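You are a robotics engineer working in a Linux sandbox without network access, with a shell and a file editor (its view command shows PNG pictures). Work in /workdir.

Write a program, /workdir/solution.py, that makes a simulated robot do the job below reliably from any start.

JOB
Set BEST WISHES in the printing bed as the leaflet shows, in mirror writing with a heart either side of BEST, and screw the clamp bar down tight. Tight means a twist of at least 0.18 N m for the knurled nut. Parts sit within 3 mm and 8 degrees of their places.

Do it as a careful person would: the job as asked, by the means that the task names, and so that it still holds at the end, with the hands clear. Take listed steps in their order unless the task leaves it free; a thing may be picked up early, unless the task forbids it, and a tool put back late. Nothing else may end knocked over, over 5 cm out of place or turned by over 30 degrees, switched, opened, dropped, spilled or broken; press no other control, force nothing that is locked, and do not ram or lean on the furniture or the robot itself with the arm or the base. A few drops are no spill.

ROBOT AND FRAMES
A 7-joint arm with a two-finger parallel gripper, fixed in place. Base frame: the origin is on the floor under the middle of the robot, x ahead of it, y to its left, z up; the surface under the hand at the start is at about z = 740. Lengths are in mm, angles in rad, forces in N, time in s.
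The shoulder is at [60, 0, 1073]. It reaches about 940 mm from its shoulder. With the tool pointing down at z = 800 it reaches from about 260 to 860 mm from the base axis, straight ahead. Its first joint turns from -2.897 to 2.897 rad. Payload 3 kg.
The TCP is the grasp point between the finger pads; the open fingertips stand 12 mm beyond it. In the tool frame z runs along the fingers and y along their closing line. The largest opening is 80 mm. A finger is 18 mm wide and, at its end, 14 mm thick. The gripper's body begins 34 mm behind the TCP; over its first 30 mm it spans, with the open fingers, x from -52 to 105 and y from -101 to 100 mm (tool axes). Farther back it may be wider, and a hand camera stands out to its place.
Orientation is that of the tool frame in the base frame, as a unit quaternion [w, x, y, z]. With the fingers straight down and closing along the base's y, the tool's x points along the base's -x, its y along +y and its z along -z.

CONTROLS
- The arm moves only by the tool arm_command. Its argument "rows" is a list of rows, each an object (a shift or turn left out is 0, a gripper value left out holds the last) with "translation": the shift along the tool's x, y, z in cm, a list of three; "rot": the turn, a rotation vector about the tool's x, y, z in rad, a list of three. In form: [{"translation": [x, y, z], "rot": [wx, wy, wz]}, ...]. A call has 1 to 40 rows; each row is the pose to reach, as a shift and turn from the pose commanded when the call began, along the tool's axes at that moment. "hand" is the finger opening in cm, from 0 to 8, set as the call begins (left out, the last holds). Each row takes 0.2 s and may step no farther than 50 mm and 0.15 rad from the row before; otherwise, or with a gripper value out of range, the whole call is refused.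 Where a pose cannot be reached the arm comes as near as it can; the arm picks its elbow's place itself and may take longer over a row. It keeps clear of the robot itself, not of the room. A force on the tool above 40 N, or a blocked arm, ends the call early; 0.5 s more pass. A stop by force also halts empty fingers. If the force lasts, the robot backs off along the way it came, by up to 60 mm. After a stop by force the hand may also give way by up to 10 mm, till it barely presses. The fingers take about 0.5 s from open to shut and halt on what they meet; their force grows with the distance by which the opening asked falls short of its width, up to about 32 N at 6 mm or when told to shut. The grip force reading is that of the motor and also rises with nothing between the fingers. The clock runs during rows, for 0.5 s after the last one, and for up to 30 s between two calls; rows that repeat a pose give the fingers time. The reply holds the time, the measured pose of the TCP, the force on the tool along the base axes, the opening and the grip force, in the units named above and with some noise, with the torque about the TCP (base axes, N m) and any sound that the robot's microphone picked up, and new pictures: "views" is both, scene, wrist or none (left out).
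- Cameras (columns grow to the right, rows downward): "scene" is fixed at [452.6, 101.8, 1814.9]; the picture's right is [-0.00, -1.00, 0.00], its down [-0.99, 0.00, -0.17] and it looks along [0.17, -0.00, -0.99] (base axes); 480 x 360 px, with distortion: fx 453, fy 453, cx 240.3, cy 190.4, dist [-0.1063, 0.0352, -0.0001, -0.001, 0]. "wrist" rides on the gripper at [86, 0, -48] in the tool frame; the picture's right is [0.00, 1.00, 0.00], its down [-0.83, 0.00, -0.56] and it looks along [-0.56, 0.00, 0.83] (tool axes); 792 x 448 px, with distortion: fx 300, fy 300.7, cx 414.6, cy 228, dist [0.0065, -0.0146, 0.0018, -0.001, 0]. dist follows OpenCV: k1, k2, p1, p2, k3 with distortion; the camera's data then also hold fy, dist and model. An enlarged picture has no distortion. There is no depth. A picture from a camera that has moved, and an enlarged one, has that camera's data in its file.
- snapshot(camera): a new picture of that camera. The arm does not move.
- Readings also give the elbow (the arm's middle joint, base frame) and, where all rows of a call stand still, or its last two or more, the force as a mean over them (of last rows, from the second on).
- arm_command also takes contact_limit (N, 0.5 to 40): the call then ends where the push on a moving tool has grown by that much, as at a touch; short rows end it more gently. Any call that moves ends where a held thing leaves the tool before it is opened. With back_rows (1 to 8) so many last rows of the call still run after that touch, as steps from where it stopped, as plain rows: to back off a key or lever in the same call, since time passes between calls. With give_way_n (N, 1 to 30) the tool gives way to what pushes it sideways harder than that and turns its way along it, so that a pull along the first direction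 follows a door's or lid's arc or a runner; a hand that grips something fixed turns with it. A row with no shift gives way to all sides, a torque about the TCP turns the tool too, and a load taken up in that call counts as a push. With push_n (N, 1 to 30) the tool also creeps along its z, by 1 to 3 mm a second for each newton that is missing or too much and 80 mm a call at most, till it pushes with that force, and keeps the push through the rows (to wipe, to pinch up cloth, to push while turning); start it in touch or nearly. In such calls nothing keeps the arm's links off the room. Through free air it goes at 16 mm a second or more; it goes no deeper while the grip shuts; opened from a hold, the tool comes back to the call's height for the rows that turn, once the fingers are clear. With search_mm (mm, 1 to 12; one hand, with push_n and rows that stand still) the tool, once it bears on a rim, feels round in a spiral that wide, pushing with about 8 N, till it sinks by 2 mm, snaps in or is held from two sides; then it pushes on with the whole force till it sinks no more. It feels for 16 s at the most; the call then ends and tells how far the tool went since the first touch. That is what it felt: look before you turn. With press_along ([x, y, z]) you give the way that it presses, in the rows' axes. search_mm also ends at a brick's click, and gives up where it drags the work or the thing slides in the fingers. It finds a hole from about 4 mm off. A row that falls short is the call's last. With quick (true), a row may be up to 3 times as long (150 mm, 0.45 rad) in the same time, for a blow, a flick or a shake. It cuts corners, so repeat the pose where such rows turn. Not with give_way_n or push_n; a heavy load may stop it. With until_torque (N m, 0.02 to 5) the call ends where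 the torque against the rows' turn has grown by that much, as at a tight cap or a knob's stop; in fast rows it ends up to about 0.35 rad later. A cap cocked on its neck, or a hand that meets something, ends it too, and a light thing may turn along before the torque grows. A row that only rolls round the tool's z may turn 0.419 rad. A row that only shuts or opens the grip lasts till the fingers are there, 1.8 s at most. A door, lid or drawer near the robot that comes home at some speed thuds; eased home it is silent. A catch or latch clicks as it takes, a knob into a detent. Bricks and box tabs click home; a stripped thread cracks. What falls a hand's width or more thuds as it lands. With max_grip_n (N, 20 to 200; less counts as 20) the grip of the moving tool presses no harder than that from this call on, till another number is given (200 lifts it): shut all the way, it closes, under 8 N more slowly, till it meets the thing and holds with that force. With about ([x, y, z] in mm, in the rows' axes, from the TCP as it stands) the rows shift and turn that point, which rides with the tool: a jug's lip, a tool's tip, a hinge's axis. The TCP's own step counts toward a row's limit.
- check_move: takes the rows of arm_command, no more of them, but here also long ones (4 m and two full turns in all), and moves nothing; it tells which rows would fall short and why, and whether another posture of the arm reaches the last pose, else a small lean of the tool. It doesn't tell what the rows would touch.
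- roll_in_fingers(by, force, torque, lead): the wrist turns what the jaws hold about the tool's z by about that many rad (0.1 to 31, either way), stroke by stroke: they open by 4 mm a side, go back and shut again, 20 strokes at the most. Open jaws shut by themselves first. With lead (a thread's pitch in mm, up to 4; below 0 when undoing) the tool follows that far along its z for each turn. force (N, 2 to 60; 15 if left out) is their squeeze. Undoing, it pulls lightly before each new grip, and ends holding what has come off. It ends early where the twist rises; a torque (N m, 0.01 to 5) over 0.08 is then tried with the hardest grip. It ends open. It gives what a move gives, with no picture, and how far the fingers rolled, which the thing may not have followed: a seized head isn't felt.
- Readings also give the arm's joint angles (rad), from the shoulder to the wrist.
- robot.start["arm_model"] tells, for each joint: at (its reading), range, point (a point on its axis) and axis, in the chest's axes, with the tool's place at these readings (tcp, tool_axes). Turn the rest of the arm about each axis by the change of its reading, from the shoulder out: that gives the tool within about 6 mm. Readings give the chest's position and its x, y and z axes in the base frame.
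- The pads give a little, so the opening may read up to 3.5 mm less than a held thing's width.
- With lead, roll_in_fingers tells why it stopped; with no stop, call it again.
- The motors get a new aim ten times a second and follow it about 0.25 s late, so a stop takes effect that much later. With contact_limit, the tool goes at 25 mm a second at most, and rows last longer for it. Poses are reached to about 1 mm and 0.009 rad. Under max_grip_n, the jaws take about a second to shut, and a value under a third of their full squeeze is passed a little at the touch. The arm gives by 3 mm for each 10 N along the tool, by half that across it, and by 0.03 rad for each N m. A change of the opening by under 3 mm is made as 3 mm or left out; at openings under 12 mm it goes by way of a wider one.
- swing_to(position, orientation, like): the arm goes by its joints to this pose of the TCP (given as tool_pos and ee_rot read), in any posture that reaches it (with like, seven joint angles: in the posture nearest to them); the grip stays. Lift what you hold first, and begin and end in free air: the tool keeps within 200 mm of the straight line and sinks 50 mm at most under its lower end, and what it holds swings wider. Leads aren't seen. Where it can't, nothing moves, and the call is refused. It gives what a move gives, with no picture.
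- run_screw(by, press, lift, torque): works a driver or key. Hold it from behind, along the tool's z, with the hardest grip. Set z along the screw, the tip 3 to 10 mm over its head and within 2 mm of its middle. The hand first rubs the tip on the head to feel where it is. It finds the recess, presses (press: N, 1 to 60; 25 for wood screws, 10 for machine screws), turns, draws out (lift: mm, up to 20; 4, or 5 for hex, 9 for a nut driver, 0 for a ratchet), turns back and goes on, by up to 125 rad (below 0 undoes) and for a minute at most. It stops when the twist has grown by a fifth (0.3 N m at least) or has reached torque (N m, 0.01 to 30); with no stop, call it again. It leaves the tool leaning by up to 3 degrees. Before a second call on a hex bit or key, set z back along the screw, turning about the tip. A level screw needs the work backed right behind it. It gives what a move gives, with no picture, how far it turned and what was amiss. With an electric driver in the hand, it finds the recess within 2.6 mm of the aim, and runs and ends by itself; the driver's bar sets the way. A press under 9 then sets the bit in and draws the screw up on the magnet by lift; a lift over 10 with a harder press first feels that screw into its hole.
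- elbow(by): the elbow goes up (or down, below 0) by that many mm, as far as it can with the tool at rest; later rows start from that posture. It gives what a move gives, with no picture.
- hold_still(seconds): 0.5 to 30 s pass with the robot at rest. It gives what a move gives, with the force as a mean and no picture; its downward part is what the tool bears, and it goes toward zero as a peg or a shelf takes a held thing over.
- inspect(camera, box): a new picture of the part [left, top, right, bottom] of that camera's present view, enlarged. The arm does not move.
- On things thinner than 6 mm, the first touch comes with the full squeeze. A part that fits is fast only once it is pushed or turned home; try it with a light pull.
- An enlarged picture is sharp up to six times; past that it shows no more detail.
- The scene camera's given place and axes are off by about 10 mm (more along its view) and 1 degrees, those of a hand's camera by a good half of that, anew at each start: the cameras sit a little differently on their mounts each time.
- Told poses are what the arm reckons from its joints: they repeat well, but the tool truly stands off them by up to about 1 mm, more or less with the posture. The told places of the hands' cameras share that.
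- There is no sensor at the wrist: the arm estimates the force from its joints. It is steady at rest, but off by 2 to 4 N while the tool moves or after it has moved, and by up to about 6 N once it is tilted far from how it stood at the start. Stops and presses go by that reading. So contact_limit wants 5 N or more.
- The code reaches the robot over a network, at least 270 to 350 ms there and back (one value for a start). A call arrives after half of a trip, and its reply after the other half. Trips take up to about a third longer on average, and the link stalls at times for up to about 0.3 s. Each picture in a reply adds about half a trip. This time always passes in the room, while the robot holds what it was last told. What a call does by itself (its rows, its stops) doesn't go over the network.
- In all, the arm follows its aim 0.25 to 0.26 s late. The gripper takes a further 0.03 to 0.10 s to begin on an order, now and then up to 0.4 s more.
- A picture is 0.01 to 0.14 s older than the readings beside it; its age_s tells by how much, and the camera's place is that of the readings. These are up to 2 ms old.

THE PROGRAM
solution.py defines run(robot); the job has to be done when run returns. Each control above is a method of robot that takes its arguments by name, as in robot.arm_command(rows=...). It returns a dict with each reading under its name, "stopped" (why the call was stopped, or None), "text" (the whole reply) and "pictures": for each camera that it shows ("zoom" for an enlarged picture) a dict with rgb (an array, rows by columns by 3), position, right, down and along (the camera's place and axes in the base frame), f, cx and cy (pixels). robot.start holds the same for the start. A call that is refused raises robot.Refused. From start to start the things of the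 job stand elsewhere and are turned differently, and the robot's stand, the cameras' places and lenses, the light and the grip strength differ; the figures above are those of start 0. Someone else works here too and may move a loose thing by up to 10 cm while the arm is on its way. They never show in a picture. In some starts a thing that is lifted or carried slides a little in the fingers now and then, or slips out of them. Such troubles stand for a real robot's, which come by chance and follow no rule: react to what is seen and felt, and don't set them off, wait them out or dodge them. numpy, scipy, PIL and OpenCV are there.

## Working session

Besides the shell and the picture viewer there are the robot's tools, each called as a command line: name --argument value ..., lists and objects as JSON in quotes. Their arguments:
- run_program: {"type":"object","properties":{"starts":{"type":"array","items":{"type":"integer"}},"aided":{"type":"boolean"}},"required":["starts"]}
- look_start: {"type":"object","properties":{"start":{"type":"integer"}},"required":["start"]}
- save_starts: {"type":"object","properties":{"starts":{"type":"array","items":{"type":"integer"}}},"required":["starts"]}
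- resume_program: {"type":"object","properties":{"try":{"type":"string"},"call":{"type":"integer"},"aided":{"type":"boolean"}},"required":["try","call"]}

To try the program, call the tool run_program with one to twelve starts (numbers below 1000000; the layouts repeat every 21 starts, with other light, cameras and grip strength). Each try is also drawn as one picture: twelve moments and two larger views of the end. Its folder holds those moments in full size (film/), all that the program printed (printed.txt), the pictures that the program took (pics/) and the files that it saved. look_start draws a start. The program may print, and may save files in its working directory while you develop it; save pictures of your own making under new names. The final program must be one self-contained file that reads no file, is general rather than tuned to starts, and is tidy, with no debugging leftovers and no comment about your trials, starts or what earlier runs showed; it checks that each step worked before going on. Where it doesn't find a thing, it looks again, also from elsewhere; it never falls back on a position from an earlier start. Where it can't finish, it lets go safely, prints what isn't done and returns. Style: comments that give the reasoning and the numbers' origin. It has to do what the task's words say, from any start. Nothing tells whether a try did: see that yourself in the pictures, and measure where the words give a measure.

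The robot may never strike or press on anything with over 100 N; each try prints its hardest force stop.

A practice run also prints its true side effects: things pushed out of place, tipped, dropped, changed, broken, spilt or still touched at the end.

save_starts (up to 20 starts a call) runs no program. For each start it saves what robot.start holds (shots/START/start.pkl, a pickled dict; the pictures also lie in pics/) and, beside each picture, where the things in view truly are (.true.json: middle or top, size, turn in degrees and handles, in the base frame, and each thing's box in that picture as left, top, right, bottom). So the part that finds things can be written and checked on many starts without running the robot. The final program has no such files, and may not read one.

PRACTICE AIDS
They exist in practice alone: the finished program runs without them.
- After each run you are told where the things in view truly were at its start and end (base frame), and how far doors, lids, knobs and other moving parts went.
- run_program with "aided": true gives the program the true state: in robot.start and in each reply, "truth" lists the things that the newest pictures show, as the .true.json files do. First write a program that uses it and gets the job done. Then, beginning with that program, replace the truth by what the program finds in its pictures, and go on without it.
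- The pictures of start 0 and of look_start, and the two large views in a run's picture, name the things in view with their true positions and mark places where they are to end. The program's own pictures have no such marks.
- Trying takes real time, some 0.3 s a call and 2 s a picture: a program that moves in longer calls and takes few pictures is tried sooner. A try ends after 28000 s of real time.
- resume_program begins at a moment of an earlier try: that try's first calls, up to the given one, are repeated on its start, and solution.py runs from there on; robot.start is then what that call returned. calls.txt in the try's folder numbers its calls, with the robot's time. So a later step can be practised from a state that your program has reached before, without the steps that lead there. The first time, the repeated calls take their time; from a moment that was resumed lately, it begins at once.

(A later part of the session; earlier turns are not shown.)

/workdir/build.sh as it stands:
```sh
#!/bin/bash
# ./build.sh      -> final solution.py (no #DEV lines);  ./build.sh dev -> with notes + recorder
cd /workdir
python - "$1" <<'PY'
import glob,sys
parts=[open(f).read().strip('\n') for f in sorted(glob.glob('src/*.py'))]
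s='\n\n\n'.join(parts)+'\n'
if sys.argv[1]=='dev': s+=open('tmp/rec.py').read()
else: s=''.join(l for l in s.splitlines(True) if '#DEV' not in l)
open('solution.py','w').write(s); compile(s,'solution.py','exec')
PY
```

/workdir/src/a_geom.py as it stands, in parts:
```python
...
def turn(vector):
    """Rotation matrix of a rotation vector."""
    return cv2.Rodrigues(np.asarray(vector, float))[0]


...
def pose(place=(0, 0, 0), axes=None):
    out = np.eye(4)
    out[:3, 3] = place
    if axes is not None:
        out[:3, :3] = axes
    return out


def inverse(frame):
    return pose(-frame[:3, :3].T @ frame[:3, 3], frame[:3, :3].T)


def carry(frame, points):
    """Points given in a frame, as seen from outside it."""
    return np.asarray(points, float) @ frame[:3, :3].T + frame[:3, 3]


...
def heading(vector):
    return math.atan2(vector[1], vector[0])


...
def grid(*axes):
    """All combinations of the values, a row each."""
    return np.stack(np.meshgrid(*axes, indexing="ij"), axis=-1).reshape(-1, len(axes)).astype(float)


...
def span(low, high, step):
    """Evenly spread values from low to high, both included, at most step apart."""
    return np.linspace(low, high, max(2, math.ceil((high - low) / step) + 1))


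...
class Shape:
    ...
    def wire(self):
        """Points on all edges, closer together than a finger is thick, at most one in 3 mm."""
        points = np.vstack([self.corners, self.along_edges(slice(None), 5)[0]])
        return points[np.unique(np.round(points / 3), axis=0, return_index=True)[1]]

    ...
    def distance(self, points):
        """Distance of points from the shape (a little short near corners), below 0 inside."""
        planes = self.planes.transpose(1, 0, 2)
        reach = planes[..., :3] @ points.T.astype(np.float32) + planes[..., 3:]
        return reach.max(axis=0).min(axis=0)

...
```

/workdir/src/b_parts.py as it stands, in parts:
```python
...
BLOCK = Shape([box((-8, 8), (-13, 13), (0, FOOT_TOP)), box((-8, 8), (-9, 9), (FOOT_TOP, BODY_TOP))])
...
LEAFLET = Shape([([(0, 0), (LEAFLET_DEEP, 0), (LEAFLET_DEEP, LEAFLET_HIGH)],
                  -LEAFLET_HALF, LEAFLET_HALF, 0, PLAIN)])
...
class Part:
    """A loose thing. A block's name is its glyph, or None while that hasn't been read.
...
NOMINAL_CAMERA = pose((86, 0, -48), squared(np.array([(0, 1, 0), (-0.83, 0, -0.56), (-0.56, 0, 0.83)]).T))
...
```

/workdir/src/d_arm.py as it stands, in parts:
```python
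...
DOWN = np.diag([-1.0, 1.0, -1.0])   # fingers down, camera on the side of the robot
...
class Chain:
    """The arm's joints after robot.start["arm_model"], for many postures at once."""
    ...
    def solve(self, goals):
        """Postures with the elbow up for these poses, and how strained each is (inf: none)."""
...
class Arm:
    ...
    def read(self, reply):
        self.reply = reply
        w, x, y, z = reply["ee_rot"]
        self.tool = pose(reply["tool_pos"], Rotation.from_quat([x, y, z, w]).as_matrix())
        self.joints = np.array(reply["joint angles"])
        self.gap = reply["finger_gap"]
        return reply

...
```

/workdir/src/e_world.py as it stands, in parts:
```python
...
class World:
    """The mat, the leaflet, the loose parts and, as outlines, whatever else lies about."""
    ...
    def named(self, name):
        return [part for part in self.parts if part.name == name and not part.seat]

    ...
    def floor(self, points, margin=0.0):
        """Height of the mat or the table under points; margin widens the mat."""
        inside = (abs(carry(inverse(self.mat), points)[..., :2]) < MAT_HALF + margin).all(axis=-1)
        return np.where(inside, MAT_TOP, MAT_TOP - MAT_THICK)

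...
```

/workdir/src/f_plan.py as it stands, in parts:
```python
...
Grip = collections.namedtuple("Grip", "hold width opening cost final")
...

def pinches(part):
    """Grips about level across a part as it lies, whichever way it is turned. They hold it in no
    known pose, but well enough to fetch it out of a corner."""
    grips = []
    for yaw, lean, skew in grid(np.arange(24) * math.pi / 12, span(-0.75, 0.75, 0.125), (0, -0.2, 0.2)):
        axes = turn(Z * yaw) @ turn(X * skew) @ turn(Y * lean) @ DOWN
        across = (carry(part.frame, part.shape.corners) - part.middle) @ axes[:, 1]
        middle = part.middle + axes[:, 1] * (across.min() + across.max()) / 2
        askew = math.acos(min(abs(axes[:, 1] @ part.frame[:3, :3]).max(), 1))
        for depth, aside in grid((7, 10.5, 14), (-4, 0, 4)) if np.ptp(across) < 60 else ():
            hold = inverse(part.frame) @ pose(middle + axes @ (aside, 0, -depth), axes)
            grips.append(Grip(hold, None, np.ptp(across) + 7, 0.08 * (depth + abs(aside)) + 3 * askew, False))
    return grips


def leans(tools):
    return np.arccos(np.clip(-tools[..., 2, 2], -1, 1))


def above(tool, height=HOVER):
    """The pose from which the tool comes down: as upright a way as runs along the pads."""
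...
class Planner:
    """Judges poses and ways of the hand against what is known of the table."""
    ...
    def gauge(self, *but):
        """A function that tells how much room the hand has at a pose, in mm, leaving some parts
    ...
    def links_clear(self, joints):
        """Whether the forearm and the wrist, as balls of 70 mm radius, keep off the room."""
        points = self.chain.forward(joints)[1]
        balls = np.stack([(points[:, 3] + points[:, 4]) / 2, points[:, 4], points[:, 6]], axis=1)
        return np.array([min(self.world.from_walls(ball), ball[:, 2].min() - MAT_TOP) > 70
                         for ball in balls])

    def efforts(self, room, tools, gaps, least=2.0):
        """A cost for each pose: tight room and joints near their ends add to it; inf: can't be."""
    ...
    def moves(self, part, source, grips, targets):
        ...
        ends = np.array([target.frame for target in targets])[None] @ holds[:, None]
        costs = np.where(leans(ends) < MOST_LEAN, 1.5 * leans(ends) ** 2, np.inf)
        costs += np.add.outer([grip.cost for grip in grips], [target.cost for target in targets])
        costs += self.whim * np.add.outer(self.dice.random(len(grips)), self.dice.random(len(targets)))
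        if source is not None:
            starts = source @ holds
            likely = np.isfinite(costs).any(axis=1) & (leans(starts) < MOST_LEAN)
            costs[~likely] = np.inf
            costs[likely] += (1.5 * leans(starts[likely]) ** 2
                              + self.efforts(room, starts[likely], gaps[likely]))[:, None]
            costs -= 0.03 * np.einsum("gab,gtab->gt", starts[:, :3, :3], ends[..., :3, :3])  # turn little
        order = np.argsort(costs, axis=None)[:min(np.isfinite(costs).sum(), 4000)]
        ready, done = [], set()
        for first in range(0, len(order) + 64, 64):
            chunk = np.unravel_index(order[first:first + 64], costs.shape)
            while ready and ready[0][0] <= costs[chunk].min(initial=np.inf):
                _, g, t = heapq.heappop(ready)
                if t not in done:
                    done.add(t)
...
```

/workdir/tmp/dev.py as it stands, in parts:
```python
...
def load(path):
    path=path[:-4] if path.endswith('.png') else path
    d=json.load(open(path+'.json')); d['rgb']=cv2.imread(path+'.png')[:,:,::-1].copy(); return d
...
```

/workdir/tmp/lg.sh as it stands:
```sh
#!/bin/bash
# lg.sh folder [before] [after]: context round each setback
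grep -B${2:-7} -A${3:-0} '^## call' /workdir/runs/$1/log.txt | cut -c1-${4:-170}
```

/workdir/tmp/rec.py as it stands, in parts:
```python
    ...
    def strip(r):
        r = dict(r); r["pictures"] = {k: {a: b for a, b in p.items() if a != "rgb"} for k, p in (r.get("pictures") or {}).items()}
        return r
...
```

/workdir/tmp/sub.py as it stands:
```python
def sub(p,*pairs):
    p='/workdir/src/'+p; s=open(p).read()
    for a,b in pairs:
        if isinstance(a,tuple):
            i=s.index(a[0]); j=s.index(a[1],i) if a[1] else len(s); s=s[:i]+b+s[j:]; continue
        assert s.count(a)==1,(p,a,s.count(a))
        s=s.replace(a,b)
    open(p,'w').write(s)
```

```bash
cd /workdir/tmp && cat > p6.py <<'E'
from dev import *
worlds=pickle.load(open('worlds.pkl','rb')); n=20
st=pickle.load(open(f'../shots/{n}/start.pkl','rb')); ch=Chain(st)
mat,parts,cloth,ms=worlds[n]; W=World(mat); W.parts=[Part(*p) for p in parts]; W.cloth=cloth
P=Planner(ch,W,NOMINAL_CAMERA@ms); p=W.named(None)[0]; room=P.gauge(p)
print('joint points in tool',carry(inverse(ch.tool),ch.points[4:]))
rng=np.random.default_rng(0); hand=P.hand(38); back=inverse(W.leaflet); res=[]
pad = grid(np.arange(-8, 9, 2), [0], np.arange(-7, 12, 2))
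for k in range(60000):
    flip=rng.integers(2); yaw,skew,lean=rng.uniform(-.35,.35),rng.uniform(-.1,.3),rng.uniform(-.1,.8)
    ax=mat[:3,:3]@turn(Z*yaw)@turn(X*skew)@turn(Y*lean)@turn(Z*np.pi*flip)@DOWN
    d,a=rng.uniform(3,14),rng.uniform(0,12); a*=np.sign(ax[:,0]@mat[:3,0])
    T=pose(p.middle+ax@(a,0,-d),ax)
    c=carry(T,hand.corners); fl=(c[:,2]-W.floor(c)).min()
    if fl<1.5: continue
    w=carry(back@T,hand.wire); dist=LEAFLET.distance(w); 
    if dist.min()<2: continue
    ov=min(np.sum(BLOCK.distance(carry(inverse(p.frame)@T,pad+Y*s*13))<0) for s in(1,-1))*4
    res.append((dist.min(),fl,ov,flip,yaw,skew,lean,d,abs(a),*hand.wire[dist.argmin()],T))
for lo in (25,50,80):
  r=sorted((x for x in res if x[2]>=lo),key=lambda x:-x[0])[:6]; Q,S=ch.solve([x[-1] for x in r]); print('overlap',lo)
  for x,s in zip(r,S): print(np.array(x[:-1]),'%.2f'%s)
E
time python p6.py
```

```text
joint points in tool [[  85.83   19.05 -207.02]
 [  85.83   19.05 -207.02]
 [  -0.03    0.07 -100.  ]]
overlap 25
[13.57  1.98 88.    0.    0.01  0.05  0.55 13.82  2.49  9.   33.   12.  ] inf
[ 13.24   2.09  88.     0.     0.02   0.02   0.56  13.72   3.72  70.88  13.7  -54.55] inf
[ 12.26   1.93 112.     0.     0.07  -0.     0.73  13.9    1.86   9.    33.    12.  ] inf
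[ 12.16   1.79 104.     0.     0.1    0.     0.65  13.93   3.66   9.    33.    12.  ] inf
[ 12.09   2.9  104.     0.     0.02   0.01   0.64  13.41   0.77   9.    33.    12.  ] inf
[ 11.34   1.78 112.     0.     0.1    0.02   0.53  12.99   3.82   9.    33.    12.  ] inf
overlap 50
[13.57  1.98 88.    0.    0.01  0.05  0.55 13.82  2.49  9.   33.   12.  ] inf
[ 13.24   2.09  88.     0.     0.02   0.02   0.56  13.72   3.72  70.88  13.7  -54.55] inf
[ 12.26   1.93 112.     0.     0.07  -0.     0.73  13.9    1.86   9.    33.    12.  ] inf
[ 12.16   1.79 104.     0.     0.1    0.     0.65  13.93   3.66   9.    33.    12.  ] inf
[ 12.09   2.9  104.     0.     0.02   0.01   0.64  13.41   0.77   9.    33.    12.  ] inf
[ 11.34   1.78 112.     0.     0.1    0.02   0.53  12.99   3.82   9.    33.    12.  ] inf
overlap 80
[13.57  1.98 88.    0.    0.01  0.05  0.55 13.82  2.49  9.   33.   12.  ] inf
[ 13.24   2.09  88.     0.     0.02   0.02   0.56  13.72   3.72  70.88  13.7  -54.55] inf
[ 12.26   1.93 112.     0.     0.07  -0.     0.73  13.9    1.86   9.    33.    12.  ] inf
[ 12.16   1.79 104.     0.     0.1    0.     0.65  13.93   3.66   9.    33.    12.  ] inf
[ 12.09   2.9  104.     0.     0.02   0.01   0.64  13.41   0.77   9.    33.    12.  ] inf
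[ 11.34   1.78 112.     0.     0.1    0.02   0.53  12.99   3.82   9.    33.    12.  ] inf
real	0m7.533s
user	0m5.621s
sys	0m0.126s
```

```bash
cd /workdir/tmp && python - <<'E'
s=open('p6.py').read()
s=s[:s.index('for lo in')]+'''
Q,S=ch.solve([x[-1] for x in res]); print(len(res),np.isfinite(S).sum())
for lo in (25,50,80):
  r=sorted(((x,s,q) for x,s,q in zip(res,S,Q) if x[2]>=lo and np.isfinite(s)),key=lambda x:-x[0][0])[:6]; print('overlap',lo)
  for x,s,q in r: print(np.array(x[:-1]),'%.2f'%s,q[3])
'''
open('p6.py','w').write(s)
E
time python p6.py
```

```text
joint points in tool [[  85.83   19.05 -207.02]
 [  85.83   19.05 -207.02]
 [  -0.03    0.07 -100.  ]]
336 43
overlap 25
[   9.24    2.23   72.      0.     -0.04    0.13    0.33   13.63    0.61   57.81   65.13 -115.  ] 0.53 0.8672722211716443
[   7.88    1.91   76.      0.     -0.04    0.14    0.3    13.53    1.85   54.15   68.79 -115.  ] 0.43 0.9004946012238169
[  6.53   1.69  60.     0.    -0.08   0.14   0.26  13.56   4.04  92.52  13.7  -40.14] 0.30 0.942099802617488
[  6.03   2.01  88.     0.    -0.11   0.11   0.34  12.84   0.83  92.52  13.7  -40.14] 0.54 0.8622371820890076
[  5.38   1.98  64.     1.    -0.08   0.14   0.3   13.92   1.99 -35.5  -17.   -49.  ] 0.30 0.9423929156387658
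[  5.33   1.81  76.     1.    -0.13   0.13   0.38  13.4    0.03 -40.5  -17.   -49.  ] 0.43 0.8987496935559515
overlap 50
[   9.24    2.23   72.      0.     -0.04    0.13    0.33   13.63    0.61   57.81   65.13 -115.  ] 0.53 0.8672722211716443
[   7.88    1.91   76.      0.     -0.04    0.14    0.3    13.53    1.85   54.15   68.79 -115.  ] 0.43 0.9004946012238169
[  6.53   1.69  60.     0.    -0.08   0.14   0.26  13.56   4.04  92.52  13.7  -40.14] 0.30 0.942099802617488
[  6.03   2.01  88.     0.    -0.11   0.11   0.34  12.84   0.83  92.52  13.7  -40.14] 0.54 0.8622371820890076
[  5.38   1.98  64.     1.    -0.08   0.14   0.3   13.92   1.99 -35.5  -17.   -49.  ] 0.30 0.9423929156387658
[  5.33   1.81  76.     1.    -0.13   0.13   0.38  13.4    0.03 -40.5  -17.   -49.  ] 0.43 0.8987496935559515
overlap 80
[  6.03   2.01  88.     0.    -0.11   0.11   0.34  12.84   0.83  92.52  13.7  -40.14] 0.54 0.8622371820890076
[  4.21   2.04  88.     0.    -0.22   0.06   0.5   12.3    0.04   9.   -33.    12.  ] 0.88 0.7509809663409621
[  3.83   2.21  80.     0.    -0.21   0.08   0.44  12.84   0.19  92.52  13.7  -40.14] 0.61 0.8406077780735691
[   2.97    1.59   80.      0.     -0.05    0.13    0.23   12.53    3.26   54.15   68.79 -115.  ] 0.33 0.9327882177243134
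[   2.87    1.76   92.      1.      0.07    0.13    0.28   12.92    2.19  -50.49  -72.45 -115.  ] 0.77 0.7864873422941772
[  2.86   1.53 104.     1.    -0.01   0.11   0.27  12.07   2.63 -40.5  -17.   -49.  ] 0.70 0.8109070926999208
real	0m6.185s
user	0m5.564s
sys	0m0.040s
```

```bash
cd /workdir/tmp && python - <<'E'
from sub import sub
sub('f_plan.py',
(('def pinches(part):','def leans('),'''def pinches(part):
    """Grips about level across a part as it lies, whichever way it is turned. They hold it in no
    known pose, but well enough to fetch it out of a corner: both pads meet it near its widest,
    3 mm or more from their rims."""
    grips, points = [], carry(part.frame, part.shape.wire) - part.middle
    yaws = heading(part.frame[:3, 1]) + np.arange(24) * math.pi / 12
    for yaw, lean, skew in grid(yaws, span(-0.75, 0.75, 0.0625), (0, -0.13, 0.13)):
        axes = turn(Z * yaw) @ turn(X * skew) @ turn(Y * lean) @ DOWN
        x, y, z = (points @ axes).T
        askew = math.acos(min(abs(axes[:, 1] @ part.frame[:3, :3]).max(), 1))
        for depth, aside in grid((7, 10.5, 13.5), (-4, 0, 4)) if np.ptp(y) < 60 else ():
            met = y[(abs(x - aside) < 6) & (z + depth < 9)]
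            if len(met) and np.ptp(met) > np.ptp(y) - 4:
                tool = pose(part.middle + axes @ (aside, (y.min() + y.max()) / 2, -depth), axes)
                cost = 0.08 * (depth + abs(aside)) + 3 * askew
                grips.append(Grip(inverse(part.frame) @ tool, None, np.ptp(y) + 7, cost, False))
    return grips


'''),
('''        balls = np.stack([(points[:, 3] + points[:, 4]) / 2, points[:, 4], points[:, 6]], axis=1)
''','''        balls = np.stack([(points[:, 3] + points[:, 4]) / 2, points[:, 4]], axis=1)
'''))
E
time python p2.py 20; python p5.py | head -12
```

```text
hard 0.3389991 None
== 20 walls 9 strain [0.77 0.   0.49 0.   0.91 0.4 ]
   e e e e e e H:(wNone/38 19>19)(w18/27 30>43) E:(w18/27 7>7) S:(w16/25 0>0) bar:(w11.3/16 0>0) e e nut:(w26.2/35 15>15) e 13s
[-2.79 -1.66 -2.79  0.74 -2.79 -0.51 -3.58] [2.79 1.66 2.79 2.97 2.79 3.05 2.01] [634.43 102.96 748.12] 0.7269993540487225
9608
384 138
room 3.5 strain 0.63 balls [358, 170, 51] tcp [233.13 207.07  12.96] y [-0.02  0.99  0.13] z [-0.31  0.12 -0.94] x [-0.95 -0.06  0.3 ] open 39 [0.83 1.02 1.1 ]
room 3.3 strain 0.78 balls [356, 169, 54] tcp [230.2  206.86  14.13] y [ 0.02 -0.99 -0.13] z [-0.37  0.12 -0.92] x [ 0.93  0.06 -0.36] open 39 [ 0.78  1.07 -2.07]
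room 3.3 strain 0.79 balls [356, 169, 54] tcp [230.2  206.86  14.13] y [-0.02  0.99  0.13] z [-0.37  0.12 -0.92] x [-0.93 -0.06  0.36] open 39 [0.78 1.07 1.07]
room 2.8 strain 0.63 balls [359, 170, 51] tcp [233.13 207.07  12.96] y [ 0.02 -0.99 -0.13] z [-0.31  0.12 -0.94] x [ 0.95  0.06 -0.3 ] open 39 [ 0.83  1.02 -2.04]
room 2.2 strain 0.86 balls [355, 168, 57] tcp [233.92 207.12  12.68] y [ 0.02 -0.99 -0.13] z [-0.37  0.12 -0.92] x [ 0.93  0.06 -0.36] open 39 [ 0.76  1.08 -2.07]
room 2.2 strain 0.87 balls [354, 168, 57] tcp [233.92 207.12  12.68] y [-0.02  0.99  0.13] z [-0.37  0.12 -0.92] x [-0.93 -0.06  0.36] open 39 [0.75 1.08 1.07]
room 2.2 strain 0.57 balls [360, 171, 47] tcp [229.32 206.84  14.18] y [ 0.02 -0.99 -0.13] z [-0.31  0.12 -0.94] x [ 0.95  0.06 -0.3 ] open 39 [ 0.85  1.01 -2.04]
room 2.2 strain 0.57 balls [360, 171, 47] tcp [229.32 206.84  14.18] y [-0.02  0.99  0.13] z [-0.31  0.12 -0.94] x [-0.95 -0.06  0.3 ] open 39 [0.85 1.01 1.1 ]
room 1.3 strain 0.50 balls [361, 171, 48] tcp [236.19 207.22  12.21] y [ 0.02 -0.99 -0.13] z [-0.25  0.12 -0.96] x [ 0.97  0.05 -0.25] open 39 [ 0.88  0.97 -2.01]
real	0m13.471s
user	0m12.901s
sys	0m0.670s
```

```bash
cd /workdir/tmp && python - <<'E'
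from sub import sub
sub('f_plan.py',
('''            costs[likely] += (1.5 * leans(starts[likely]) ** 2
                              + self.efforts(room, starts[likely], gaps[likely]))[:, None]
''','''            least = 2.0 if grips[0].width else 0.2      # a pinch is the last resort
            costs[likely] += (1.5 * leans(starts[likely]) ** 2
                              + self.efforts(room, starts[likely], gaps[likely], least))[:, None]
'''))
E
python p2.py 20; cd .. && ./build.sh dev
```

```text
hard 0.3389991 None
== 20 walls 9 strain [0.77 0.   0.49 0.   0.91 0.4 ]
   e e e e e e H:(wNone/38 19>19)(w18/27 30>43) E:(w18/27 7>7) S:(w16/25 0>0) bar:(w11.3/16 0>0) e e nut:(w26.2/35 15>15) e 14s
```

run_program --starts '[20,9,13,14,15,16]'

```text
start 20: the program ran to its end; ended at 1292 s after 574 calls; force stops 0; side effects: none; picture: runs/028_start20/film.png
truly, at the start (base frame, mm): printing bed middle [690.0, 90.0, 763.0], turned 71.0 degrees; heart block middle [650.0, -67.0, 764.0], turned 147.0 degrees; letter b block middle [613.0, 475.0, 764.0], turned -23.0 degrees; letter e block middle [632.0, 327.0, 764.0], turned -6.0 degrees; letter s block middle [523.0, 33.0, 764.0], turned -124.0 degrees; letter t block middle [617.0, -175.0, 764.0], turned 161.0 degrees; heart block middle [738.0, 254.0, 764.0], turned 159.0 degrees; letter w block middle [544.0, -237.0, 764.0], turned 61.0 degrees; letter i block middle [706.0, 422.0, 764.0], turned 137.0 degrees; letter s block middle [750.0, -86.0, 764.0], turned -91.0 degrees; letter h block middle [845.0, -124.0, 748.0], turned 101.0 degrees; letter e block middle [771.0, 313.0, 764.0], turned -38.0 degrees; letter s block middle [532.0, 404.0, 764.0], turned -21.0 degrees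; clamp bar middle [498.0, 149.0, 756.0], turned -135.0 degrees; knurled nut middle [727.0, 463.0, 755.0], turned 1.0 degrees; knurled nut middle [747.0, -254.0, 755.0], turned -55.0 degrees
truly, at the end (base frame, mm): printing bed middle [690.0, 90.0, 763.0], turned 71.0 degrees; heart block middle [704.0, 33.0, 772.0], turned -109.0 degrees; letter b block middle [711.0, 51.0, 772.0], turned -109.0 degrees; letter e block middle [718.0, 70.0, 772.0], turned -109.0 degrees; letter s block middle [724.0, 88.0, 772.0], turned -109.0 degrees; letter t block middle [730.0, 106.0, 772.0], turned -109.0 degrees; heart block middle [737.0, 125.0, 772.0], turned -109.0 degrees; letter w block middle [644.0, 54.0, 772.0], turned -109.0 degrees; letter i block middle [650.0, 72.0, 772.0], turned 71.0 degrees; letter s block middle [675.0, 146.0, 772.0], turned -109.0 degrees; letter h block middle [662.0, 110.0, 772.0], turned 71.0 degrees; letter e block middle [669.0, 128.0, 772.0], turned -109.0 degrees; letter s block middle [656.0, 91.0, 772.0], turned -109.0 degrees; clamp bar middle [690.0, 90.0, 774.0], turned -109.0 degrees; knurled nut middle [719.0, 174.0, 778.0], turned -147.0 degrees; knurled nut middle [661.0, 6.0, 777.0], turned 108.0 degrees
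Setback: the fingers met something on their way down
The type is set and the clamp bar is screwed down.
cpu 108 calls 574

start 9: the program ran to its end; ended at 1106 s after 488 calls; force stops 1, the hardest at 40 N; side effects: none; picture: runs/028_start9/film.png
truly, at the start (base frame, mm): printing bed middle [704.0, 198.0, 763.0], turned -89.0 degrees; heart block middle [707.0, 47.0, 764.0], turned -159.0 degrees; letter b block middle [670.0, 462.0, 764.0], turned 131.0 degrees; letter e block middle [746.0, 354.0, 764.0], turned 39.0 degrees; letter s block middle [598.0, -117.0, 764.0], turned 40.0 degrees; letter t block middle [800.0, -154.0, 764.0], turned 14.0 degrees; heart block middle [786.0, 164.0, 764.0], turned 22.0 degrees; letter w block middle [504.0, 304.0, 764.0], turned 167.0 degrees; letter i block middle [614.0, 595.0, 764.0], turned -39.0 degrees; letter s block middle [793.0, 73.0, 764.0], turned -154.0 degrees; letter h block middle [692.0, -216.0, 764.0], turned 21.0 degrees; letter e block middle [624.0, 407.0, 764.0], turned -1.0 degrees; letter s block middle [521.0, 401.0, 764.0], turned -28.0 degrees; clamp bar middle [528.0, 199.0, 756.0], turned -15.0 degrees; knurled nut middle [779.0, 491.0, 755.0], turned -20.0 degrees; knurled nut middle [683.0, -172.0, 755.0], turned 73.0 degrees
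truly, at the end (base frame, mm): printing bed middle [701.0, 196.0, 763.0], turned -88.0 degrees; heart block middle [733.0, 246.0, 772.0], turned -88.0 degrees; letter b block middle [734.0, 168.0, 772.0], turned -89.0 degrees; letter e block middle [668.0, 225.0, 772.0], turned -89.0 degrees; letter s block middle [734.0, 207.0, 772.0], turned -88.0 degrees; letter t block middle [733.0, 227.0, 772.0], turned -88.0 degrees; heart block middle [734.0, 149.0, 772.0], turned -89.0 degrees; letter w block middle [670.0, 147.0, 772.0], turned -88.0 degrees; letter i block middle [670.0, 166.0, 772.0], turned -88.0 degrees; letter s block middle [668.0, 244.0, 772.0], turned -88.0 degrees; letter h block middle [668.0, 205.0, 772.0], turned 92.0 degrees; letter e block middle [734.0, 188.0, 772.0], turned -89.0 degrees; letter s block middle [669.0, 186.0, 772.0], turned -88.0 degrees; clamp bar middle [702.0, 196.0, 774.0], turned -88.0 degrees; knurled nut middle [699.0, 285.0, 778.0], turned -132.0 degrees; knurled nut middle [703.0, 107.0, 777.0], turned -104.0 degrees
The type is set and the clamp bar is screwed down.
cpu 72 calls 488

start 13: the program ran to its end; ended at 1104 s after 475 calls; force stops 0; side effects: none; picture: runs/028_start13/film.png
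truly, at the start (base frame, mm): printing bed middle [715.0, 116.0, 763.0], turned -91.0 degrees; heart block middle [778.0, -107.0, 764.0], turned 51.0 degrees; letter b block middle [631.0, 512.0, 764.0], turned -30.0 degrees; letter e block middle [637.0, 295.0, 764.0], turned -158.0 degrees; letter s block middle [460.0, -171.0, 748.0], turned 102.0 degrees; letter t block middle [711.0, -216.0, 764.0], turned -148.0 degrees; heart block middle [697.0, 264.0, 764.0], turned -177.0 degrees; letter w block middle [580.0, -149.0, 764.0], turned 22.0 degrees; letter i block middle [749.0, 422.0, 764.0], turned 106.0 degrees; letter s block middle [740.0, -33.0, 764.0], turned 22.0 degrees; letter h block middle [752.0, -241.0, 764.0], turned -104.0 degrees; letter e block middle [768.0, 289.0, 764.0], turned -51.0 degrees; letter s block middle [510.0, 294.0, 764.0], turned -86.0 degrees; clamp bar middle [484.0, 121.0, 756.0], turned 135.0 degrees; knurled nut middle [698.0, 356.0, 755.0], turned 80.0 degrees; knurled nut middle [791.0, -176.0, 755.0], turned -94.0 degrees
truly, at the end (base frame, mm): printing bed middle [712.0, 116.0, 763.0], turned -91.0 degrees; heart block middle [745.0, 164.0, 772.0], turned -90.0 degrees; letter b block middle [743.0, 87.0, 772.0], turned -90.0 degrees; letter e block middle [744.0, 106.0, 772.0], turned -90.0 degrees; letter s block middle [680.0, 165.0, 772.0], turned -91.0 degrees; letter t block middle [745.0, 145.0, 772.0], turned -89.0 degrees; heart block middle [743.0, 67.0, 772.0], turned -91.0 degrees; letter w block middle [679.0, 68.0, 772.0], turned -91.0 degrees; letter i block middle [679.0, 87.0, 772.0], turned -90.0 degrees; letter s block middle [679.0, 107.0, 772.0], turned -91.0 degrees; letter h block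 middle [679.0, 126.0, 772.0], turned -91.0 degrees; letter e block middle [680.0, 146.0, 772.0], turned -91.0 degrees; letter s block middle [744.0, 126.0, 772.0], turned -90.0 degrees; clamp bar middle [712.0, 116.0, 774.0], turned 90.0 degrees; knurled nut middle [711.0, 27.0, 777.0], turned -91.0 degrees; knurled nut middle [713.0, 205.0, 778.0], turned -50.0 degrees
The type is set and the clamp bar is screwed down.
cpu 72 calls 475

start 14: the program ran to its end; ended at 1048 s after 472 calls; force stops 0; side effects: none; picture: runs/028_start14/film.png
truly, at the start (base frame, mm): printing bed middle [715.0, 50.0, 763.0], turned -90.0 degrees; heart block middle [803.0, 81.0, 764.0], turned -177.0 degrees; letter b block middle [716.0, 390.0, 764.0], turned -76.0 degrees; letter e block middle [700.0, 254.0, 764.0], turned 84.0 degrees; letter s block middle [497.0, -185.0, 764.0], turned -108.0 degrees; letter t block middle [652.0, -360.0, 764.0], turned 74.0 degrees; heart block middle [799.0, 172.0, 764.0], turned 22.0 degrees; letter w block middle [502.0, -258.0, 764.0], turned 114.0 degrees; letter i block middle [760.0, 382.0, 764.0], turned -111.0 degrees; letter s block middle [611.0, -63.0, 764.0], turned -166.0 degrees; letter h block middle [807.0, -277.0, 764.0], turned 147.0 degrees; letter e block middle [641.0, 204.0, 764.0], turned 73.0 degrees; letter s block middle [561.0, 402.0, 764.0], turned -65.0 degrees; clamp bar middle [483.0, 109.0, 755.0], turned -89.0 degrees; knurled nut middle [690.0, 463.0, 755.0], turned -96.0 degrees; knurled nut middle [708.0, -253.0, 755.0], turned -36.0 degrees
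truly, at the end (base frame, mm): printing bed middle [715.0, 50.0, 763.0], turned -90.0 degrees; heart block middle [747.0, 1.0, 772.0], turned -91.0 degrees; letter b block middle [747.0, 20.0, 772.0], turned -90.0 degrees; letter e block middle [682.0, 79.0, 772.0], turned -90.0 degrees; letter s block middle [682.0, 40.0, 772.0], turned -90.0 degrees; letter t block middle [747.0, 79.0, 772.0], turned -90.0 degrees; heart block middle [747.0, 99.0, 772.0], turned -90.0 degrees; letter w block middle [683.0, 1.0, 772.0], turned -90.0 degrees; letter i block middle [683.0, 20.0, 772.0], turned -90.0 degrees; letter s block middle [683.0, 98.0, 772.0], turned -90.0 degrees; letter h block middle [682.0, 59.0, 772.0], turned 90.0 degrees; letter e block middle [747.0, 40.0, 772.0], turned -90.0 degrees; letter s block middle [748.0, 59.0, 772.0], turned -90.0 degrees; clamp bar middle [715.0, 50.0, 774.0], turned -90.0 degrees; knurled nut middle [715.0, 139.0, 778.0], turned 27.0 degrees; knurled nut middle [715.0, -39.0, 777.0], turned 142.0 degrees
Setback: the heart isn't where it was
The type is set and the clamp bar is screwed down.
cpu 64 calls 472

start 15: the program ran to its end; ended at 1121 s after 512 calls; force stops 1, the hardest at 40 N; side effects: none; picture: runs/028_start15/film.png
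truly, at the start (base frame, mm): printing bed middle [768.0, 101.0, 763.0], turned -88.0 degrees; heart block middle [679.0, -43.0, 764.0], turned -75.0 degrees; letter b block middle [673.0, 379.0, 764.0], turned -165.0 degrees; letter e block middle [729.0, 331.0, 764.0], turned 123.0 degrees; letter s block middle [534.0, -143.0, 759.0], turned -63.0 degrees; letter t block middle [862.0, -199.0, 764.0], turned -83.0 degrees; heart block middle [657.0, 272.0, 764.0], turned -39.0 degrees; letter w block middle [610.0, -231.0, 764.0], turned 11.0 degrees; letter i block middle [736.0, 379.0, 764.0], turned 34.0 degrees; letter s block middle [858.0, -81.0, 764.0], turned 172.0 degrees; letter h block middle [789.0, -260.0, 764.0], turned 180.0 degrees; letter e block middle [848.0, 143.0, 764.0], turned 15.0 degrees; letter s block middle [655.0, 99.0, 764.0], turned -167.0 degrees; clamp bar middle [532.0, 71.0, 754.0], turned 84.0 degrees; knurled nut middle [741.0, 488.0, 755.0], turned -20.0 degrees; knurled nut middle [710.0, -254.0, 755.0], turned -13.0 degrees
truly, at the end (base frame, mm): printing bed middle [766.0, 99.0, 763.0], turned -87.0 degrees; heart block middle [800.0, 52.0, 772.0], turned -88.0 degrees; letter b block middle [800.0, 71.0, 772.0], turned -88.0 degrees; letter e block middle [799.0, 90.0, 772.0], turned -88.0 degrees; letter s block middle [731.0, 146.0, 772.0], turned -88.0 degrees; letter t block middle [797.0, 129.0, 772.0], turned -87.0 degrees; heart block middle [796.0, 148.0, 772.0], turned -88.0 degrees; letter w block middle [736.0, 49.0, 772.0], turned -87.0 degrees; letter i block middle [735.0, 68.0, 772.0], turned 93.0 degrees; letter s block middle [734.0, 87.0, 772.0], turned -87.0 degrees; letter h block middle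 [733.0, 107.0, 772.0], turned -87.0 degrees; letter e block middle [733.0, 126.0, 772.0], turned -87.0 degrees; letter s block middle [798.0, 110.0, 772.0], turned -87.0 degrees; clamp bar middle [767.0, 98.0, 774.0], turned 92.0 degrees; knurled nut middle [762.0, 188.0, 778.0], turned 98.0 degrees; knurled nut middle [770.0, 10.0, 777.0], turned 139.0 degrees
Setback: the nut has left the fingers
The type is set and the clamp bar is screwed down.
cpu 82 calls 512

start 16: the program ran to its end; ended at 1154 s after 496 calls; force stops 0; side effects: none; picture: runs/028_start16/film.png
truly, at the start (base frame, mm): printing bed middle [712.0, 51.0, 763.0], turned -89.0 degrees; heart block middle [612.0, -107.0, 764.0], turned 81.0 degrees; letter b block middle [694.0, 441.0, 764.0], turned 157.0 degrees; letter e block middle [792.0, 201.0, 764.0], turned -98.0 degrees; letter s block middle [556.0, -285.0, 764.0], turned 175.0 degrees; letter t block middle [695.0, -241.0, 764.0], turned -159.0 degrees; heart block middle [638.0, 15.0, 764.0], turned 2.0 degrees; letter w block middle [472.0, 158.0, 759.0], turned 102.0 degrees; letter i block middle [651.0, 404.0, 764.0], turned 99.0 degrees; letter s block middle [730.0, -123.0, 764.0], turned 160.0 degrees; letter h block middle [803.0, -296.0, 764.0], turned -20.0 degrees; letter e block middle [629.0, 200.0, 764.0], turned 126.0 degrees; letter s block middle [498.0, 274.0, 764.0], turned -63.0 degrees; clamp bar middle [477.0, 22.0, 756.0], turned -15.0 degrees; knurled nut middle [786.0, 344.0, 755.0], turned 74.0 degrees; knurled nut middle [742.0, -257.0, 755.0], turned -57.0 degrees
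truly, at the end (base frame, mm): printing bed middle [710.0, 52.0, 763.0], turned -88.0 degrees; heart block middle [744.0, 5.0, 772.0], turned -89.0 degrees; letter b block middle [743.0, 24.0, 772.0], turned -89.0 degrees; letter e block middle [677.0, 80.0, 772.0], turned -88.0 degrees; letter s block middle [743.0, 63.0, 772.0], turned -88.0 degrees; letter t block middle [741.0, 82.0, 772.0], turned -88.0 degrees; heart block middle [741.0, 102.0, 772.0], turned -88.0 degrees; letter w block middle [680.0, 3.0, 772.0], turned -88.0 degrees; letter i block middle [679.0, 22.0, 772.0], turned 92.0 degrees; letter s block middle [677.0, 100.0, 772.0], turned -88.0 degrees; letter h block middle [677.0, 61.0, 772.0], turned -89.0 degrees; letter e block middle [743.0, 44.0, 772.0], turned -89.0 degrees; letter s block middle [678.0, 42.0, 772.0], turned -88.0 degrees; clamp bar middle [711.0, 52.0, 774.0], turned -88.0 degrees; knurled nut middle [713.0, -37.0, 777.0], turned -96.0 degrees; knurled nut middle [708.0, 141.0, 778.0], turned 85.0 degrees
The type is set and the clamp bar is screwed down.
cpu 94 calls 496
```

```bash
cd /workdir; python - <<'E'
import pickle,numpy as np
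for s in (9,15):
    st,C=pickle.load(open(f'runs/028_start{s}/replies.pkl','rb'))
    for i,(n,kw,r) in enumerate(C):
        t=r['stopped'] or ''
        if t and not any(k in t for k in ('changed by as much','torque grew','sank','left the tool')):
            print('==',s,i+1,t)
            for j in range(i-5,i+5):
                n,kw,r=C[j]; print(j+1,n,{k:v for k,v in kw.items() if k!='rows'},len(kw.get('rows',[])),r.get('tool_pos'),r.get('finger_gap'),r.get('force'),np.round(r.get('joint angles',[0]*7),2).tolist(),(r['stopped'] or '')[:50])
E
tmp/lg.sh 028_start20 8 22; for s in 9 15; do echo == $s; grep twist runs/028_start$s/log.txt | awk '{printf "%s:%s%s ", $2,$3,($4=="True"?"!":"")}'; echo; done
```

```text
== 9 274 stopped in row 1: the force on the tool passed its limit at 40 N (the readings are from after the stop); the commanded pose is now the measured one
269 inspect {'camera': 'wrist', 'box': [0, 0, 792, 448]} 0 None None None [0, 0, 0, 0, 0, 0, 0] 
270 inspect {'camera': 'wrist', 'box': [63, 0, 776, 402]} 0 None None None [0, 0, 0, 0, 0, 0, 0] 
271 arm_command {} 1 [703.4, 198.1, 826.7] 11.5 [1.9, 2.1, -2.6] [0.37, 0.7, -0.08, 1.7, 0.07, 0.74, -1.34] 
272 arm_command {'contact_limit': 7} 4 [702.6, 198.0, 805.4] 11.5 [-0.4, 1.2, -0.2] [0.36, 0.74, -0.07, 1.7, 0.07, 0.71, -1.34] 
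273 arm_command {'contact_limit': 7} 11 [702.2, 198.4, 789.6] 11.5 [0.1, 1.3, 3.8] [0.36, 0.77, -0.07, 1.7, 0.07, 0.68, -1.34] 
274 arm_command {'hand': 1.6} 1 [702.3, 198.4, 789.6] 16.6 [2.0, 1.6, 0.3] [0.36, 0.77, -0.07, 1.7, 0.07, 0.68, -1.34] stopped in row 1: the force on the tool passed its
275 arm_command {} 3 [702.0, 198.2, 831.8] 19.5 [1.0, 0.5, 0.0] [0.36, 0.68, -0.07, 1.72, 0.06, 0.74, -1.33] 
276 inspect {'camera': 'wrist', 'box': [73, 0, 764, 391]} 0 None None None [0, 0, 0, 0, 0, 0, 0] 
277 arm_command {'hand': 3.5200000000000005} 24 [684.5, -173.4, 804.6] 35.5 [0.5, 4.4, 2.2] [0.11, 0.73, -0.41, 1.8, 0.43, 0.7, -0.53] 
278 inspect {'camera': 'wrist', 'box': [216, 151, 620, 380]} 0 None None None [0, 0, 0, 0, 0, 0, 0] 
== 15 276 stopped in row 1: the force on the tool passed its limit at 40 N (the readings are from after the stop); the commanded pose is now the measured one
271 inspect {'camera': 'wrist', 'box': [0, 0, 792, 448]} 0 None None None [0, 0, 0, 0, 0, 0, 0] 
272 inspect {'camera': 'wrist', 'box': [98, 0, 759, 374]} 0 None None None [0, 0, 0, 0, 0, 0, 0] 
273 arm_command {} 1 [765.6, 99.9, 821.9] 11.6 [0.6, -2.1, -1.5] [-0.06, 0.84, 0.24, 1.49, -0.25, 0.85, -1.34] 
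274 arm_command {'contact_limit': 7} 4 [765.4, 99.4, 801.1] 11.6 [0.0, -0.5, -2.4] [-0.05, 0.87, 0.24, 1.48, -0.26, 0.82, -1.33] 
275 arm_command {'contact_limit': 7} 11 [765.6, 100.0, 784.5] 11.6 [-1.9, -0.2, 1.0] [-0.04, 0.91, 0.23, 1.47, -0.26, 0.8, -1.33] 
276 arm_command {'hand': 1.6} 1 [765.8, 100.2, 785.4] 18.4 [0.3, -2.6, -1.6] [-0.05, 0.91, 0.23, 1.47, -0.26, 0.8, -1.33] stopped in row 1: the force on the tool passed its
277 arm_command {} 3 [765.1, 100.0, 826.7] 18.4 [0.0, -1.3, -1.4] [-0.06, 0.83, 0.25, 1.5, -0.25, 0.85, -1.34] 
278 inspect {'camera': 'wrist', 'box': [98, 0, 759, 373]} 0 None None None [0, 0, 0, 0, 0, 0, 0] 
279 arm_command {'hand': 3.5200000000000005} 24 [710.4, -255.2, 804.9] 35.6 [0.2, 0.0, -1.7] [-0.29, 0.81, -0.1, 1.57, 0.1, 0.77, -0.4] 
280 inspect {'camera': 'wrist', 'box': [235, 128, 616, 344]} 0 None None None [0, 0, 0, 0, 0, 0, 0] 
   lowered miss [0.5 0.2 0.1] short 0.3 [-2.8, -0.1, 6.3]
   bed 0.72 [0.2 0.2 0. ] 0.1 deg 
   home S 0.61 [0.6 0.3 0.4] [ 2.5 11.1  1. ] 
move None [ 844.4 -123.2  748.2] wNone/39 [-14.   -0.3  13.2] lean 19>19 stop t=504
   hover H 0.67 [ 0.1  0.3 -0.1] 0.0 deg [1.9 2.9 0. ]
move H [ 844.5 -123.   748.1] wNone/39 [-14.   -0.3  13.2] lean 19>19 stop t=514
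   hover H 0.69 [-0.  -0.1 -0. ] 0.1 deg [1.9 2.9 0. ]
   stop stopped in row 5: the force on the tool changed by as much as was asked; th [-0.6, -0.8, 0.4]
## call 246 Setback: the fingers met something on their way down
   bed 0.68 [ 0.3 -0.7 -0.1] -0.0 deg 
   stud 0.15 [662.1   5.6 773.5]
   stud 0.09 [720.  175.2 775.5]
bar 0.77 [498.5 149.7 755.5] [-0.   0.1  1. ]
  examine [658.5 110.8 763. ] 0 []
  examine [ 833.8 -195.1  763. ] 1 []
   lying 0.60 (None, array([ 849.7, -185.9,  748.1]), array([1., 0., 0.]))
   lying 0.56 (None, array([ 849.7, -185.9,  748.1]), array([1., 0., 0.]))
   lying 0.55 (None, array([ 849.7, -185.9,  748.1]), array([1., 0., 0.]))
found bed(691,90) bar(499,150) R(610,-86) O(684,-147) nut(751,-253) N(749,355) nut(729,464) None(850,-186) strangers []
move None [ 849.7 -185.9  748.1] w26/35 [9.7 0.  1. ] lean 23>22 stop t=613
   hover None 0.47 [ 1.6 -0.  -0.1] 0.3 deg [1.2 1.2 0. ]
   clasp 25.1 [-0.3  0.1 -0.1]
   load 0.57 [-0.2  0.2 -1.1] -0.4 | 0.57 [-1.   0.2 -0.9] 0.2 | 25.1 
move None [ 621. -227.  756.] w18/27 [12.1  0.  28.5] lean 30>44 stop t=640
   hover None 0.73 [-0.2 -1.7  0. ] 0.4 deg [0. 0. 0.]
   clasp 17.3 [-0.  -0.1  0.2]
   load 0.54 [ 0.2  0.1 -0.2] -0.3 | 0.54 [ 0.5  0.1 -0.5] -0.4 | 17.3 
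move None [ 524.5 -228.9  763. ] w18/27 [ 0.   0.  28.5] lean 0>0 seat t=665
   hover H 0.71 [-3.7 -1.8  0. ] 179.8 deg [0.9 4.5 0.2]
move H [ 520.8 -230.7  763. ] w18/27 [ 0.   0.  28.5] lean 0>0 seat t=670
   hover H 0.68 [-0.4 -0.3  0. ] 0.2 deg [0.7 4.  0.2]
--
   twist 0.5 1.7 True [719.5 173.7 788.7] 24.6 -0.23
   twist 0.3 0.0 True [719.6 173.6 788.6] 24.6 0.28
   twist 0.5 1.0 True [719.9 173.4 788.6] 24.8 0.06
   twist 0.3 0.3 True [719.6 174.1 787.8] 24.8 0.27
   twist 0.5 4.5 False [719.2 174.  787.5] 25.4 -0.63
   bed 0.69 [-0.7 -0.8 -0. ] 0.3 deg 
   home nut 0.80 [ 0.5 -0.   1. ] [0 0 0] 
   bed 0.69 [ 0.4  0.4 -0. ] 0.1 deg 
## call 574 The type is set and the clamp bar is screwed down.
## call 574 cpu 108 calls 574
== 9
0.3:1.9 0.3:4.3 0.3:4.3 0.3:4.3 0.3:4.3 0.3:4.3 0.3:4.4 0.3:4.4 0.3:3.2! 0.5:0.7! 0.3:0.3! 0.5:4.1 0.3:0.0! 0.5:4.3 0.3:0.2! 0.5:4.2 0.3:2.3 0.3:4.5 0.3:4.5 0.3:4.5 0.3:4.5 0.3:4.5 0.3:2.7! 0.5:2.1 0.3:0.1! 0.5:0.4! 0.3:0.1! 0.5:4.8 0.3:0.1! 0.5:4.4 0.3:0.3! 0.5:4.2 0.3:0.4! 0.5:1.5! 
== 15
0.3:1.1 0.3:4.5 0.3:4.5 0.3:4.5 0.3:4.5 0.3:4.5 0.3:4.5 0.3:4.5 0.3:3.4! 0.5:0.2! 0.3:0.0! 0.5:0.1! 0.3:0.0! 0.5:0.4! 0.3:0.0! 0.5:2.5! 0.3:4.4 0.3:4.6 0.3:4.6 0.3:4.6 0.3:4.6 0.3:4.6 0.3:0.2! 0.5:4.4 0.3:0.0! 0.5:0.3! 0.3:0.0! 0.5:0.3! 0.3:0.0! 0.5:0.4! 0.3:0.0! 0.5:0.4! 0.3:0.0! 0.5:0.4! 
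```

```bash
cd /workdir && python - <<'E'
import pickle,numpy as np,glob
blk=[]
for f in sorted(glob.glob('runs/02[3-8]_*/replies.pkl')):
    st,C=pickle.load(open(f,'rb'))
    for i,(n,kw,r) in enumerate(C):
        if n!='arm_command' or isinstance(r,str) or 'hand' not in kw or len(kw['rows'])!=1 or i==0: continue
        p=C[i-1][2]
        if isinstance(p,str) or 'finger_gap' not in p or p['gripper_force']<10: continue
        dt=r['clock']-p['clock']
        if p['finger_gap']<13:
            q=C[i+1][2]
            print(f[5:16],i+1,'dt %.2f'%dt,kw['hand'],p['finger_gap'],'->',r['finger_gap'],q.get('finger_gap'),'z',p['tool_pos'][2],'moved',np.round(np.subtract(r['tool_pos'],p['tool_pos']),1),p['force'],r['force'],r['gripper_force'],(r['stopped'] or '')[:30],r['text'].split('1.0]]')[-1][:80].strip() if not r['stopped'] else '')
        elif p['finger_gap']<18 and kw['hand']<2.8: blk.append((dt,r['finger_gap']))
print(np.mean(blk,axis=0),np.std(blk,axis=0))
E
```

```text
023_start0/ 647 dt 2.20 1.6 11.7 -> 15.6 15.6 z 786.9 moved [-0.1  0.  -0.1] [-2.8, -0.9, 3.7] [-2.0, 0.3, 0.8] 0.0  
024_start2/ 302 dt 1.20 1.6 11.8 -> 15.7 15.7 z 785.3 moved [-0.1 -0.1 -0.1] [-1.5, 0.6, 0.6] [-2.1, -1.2, 0.1] 0.0  
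024_start4/ 300 dt 2.00 1.6 11.6 -> 15.6 15.6 z 784.8 moved [0.1 0.1 0. ] [0.3, -0.2, 4.9] [0.4, 0.0, -0.4] 0.0  
025_start3/ 264 dt 1.70 1.6 11.6 -> 15.6 15.6 z 785.4 moved [0. 0. 0.] [-0.8, -2.2, -0.3] [0.2, -2.4, 0.6] 0.1  
025_start5/ 324 dt 1.60 1.6 11.7 -> 15.6 15.6 z 784.6 moved [ 0.   0.  -0.1] [-3.2, -0.1, 4.6] [-0.4, 1.1, 2.3] 0.1  
025_start7/ 255 dt 1.60 1.6 11.8 -> 15.7 15.7 z 785.3 moved [-0.5  0.1  0. ] [-2.1, 0.2, 5.1] [-1.1, 1.1, 0.7] 0.1  
025_start8/ 265 dt 2.10 1.6 11.7 -> 15.7 15.7 z 784.1 moved [ 0.   0.  -0.1] [-0.5, -1.9, 2.4] [0.1, -1.3, -0.3] 0.0  
026_start10 248 dt 2.00 1.6 11.5 -> 15.8 15.8 z 785.0 moved [-0.1  0.1  0. ] [-0.2, 0.1, 2.2] [-0.9, 0.2, -0.5] 0.0  
026_start10 447 dt 1.30 1.1 5.0 -> 11.2 11.2 z 788.5 moved [ 0.   0.1 -1. ] [-0.5, -0.1, -1.4] [-0.3, 0.1, -1.6] 0.2  
026_start11 425 dt 2.40 1.6 11.7 -> 15.7 15.7 z 784.7 moved [0. 0. 0.] [-0.9, -0.9, 3.4] [2.0, 0.3, 0.9] 0.2  
026_start12 294 dt 1.30 1.6 11.7 -> 15.7 15.7 z 785.3 moved [0.1 0.  0. ] [-0.1, -0.3, 1.0] [1.2, 1.0, 0.0] 0.2  
026_start6/ 313 dt 1.60 1.6 11.6 -> 15.8 15.8 z 784.8 moved [0.1 0.1 0. ] [-1.7, 0.8, 1.6] [-2.0, 0.9, 1.0] 0.1  
028_start13 278 dt 1.20 1.6 11.6 -> 15.5 15.5 z 785.5 moved [-0.1  0.1 -0.1] [-0.4, 0.8, -1.2] [-0.4, 1.1, -1.8] 0.2  
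028_start14 277 dt 2.30 1.6 11.6 -> 15.6 15.6 z 784.6 moved [ 0.  -0.1 -0.1] [-1.1, 0.6, 3.2] [-0.2, -0.1, -0.7] 0.1  
028_start15 276 dt 1.90 1.6 11.6 -> 18.4 18.4 z 784.5 moved [0.2 0.2 0.9] [-1.9, -0.2, 1.0] [0.3, -2.6, -1.6] 0.1 stopped in row 1: the force on 
028_start16 288 dt 1.70 1.6 11.8 -> 15.8 15.8 z 785.0 moved [-0.8  0.1 -0.3] [0.1, -0.8, 1.2] [-0.2, 1.6, 1.7] 0.0  
028_start20 341 dt 1.50 1.6 11.6 -> 15.7 15.7 z 785.7 moved [0.1 0.2 0. ] [-1.2, -1.2, 1.2] [0.0, -1.2, 0.3] 0.0  
028_start9/ 274 dt 1.90 1.6 11.5 -> 16.6 19.5 z 789.6 moved [0.1 0.  0. ] [0.1, 1.3, 3.8] [2.0, 1.6, 0.3] 0.1 stopped in row 1: the force on 
[ 1.39778761 27.29070796] [0.23955059 0.10829505]
```

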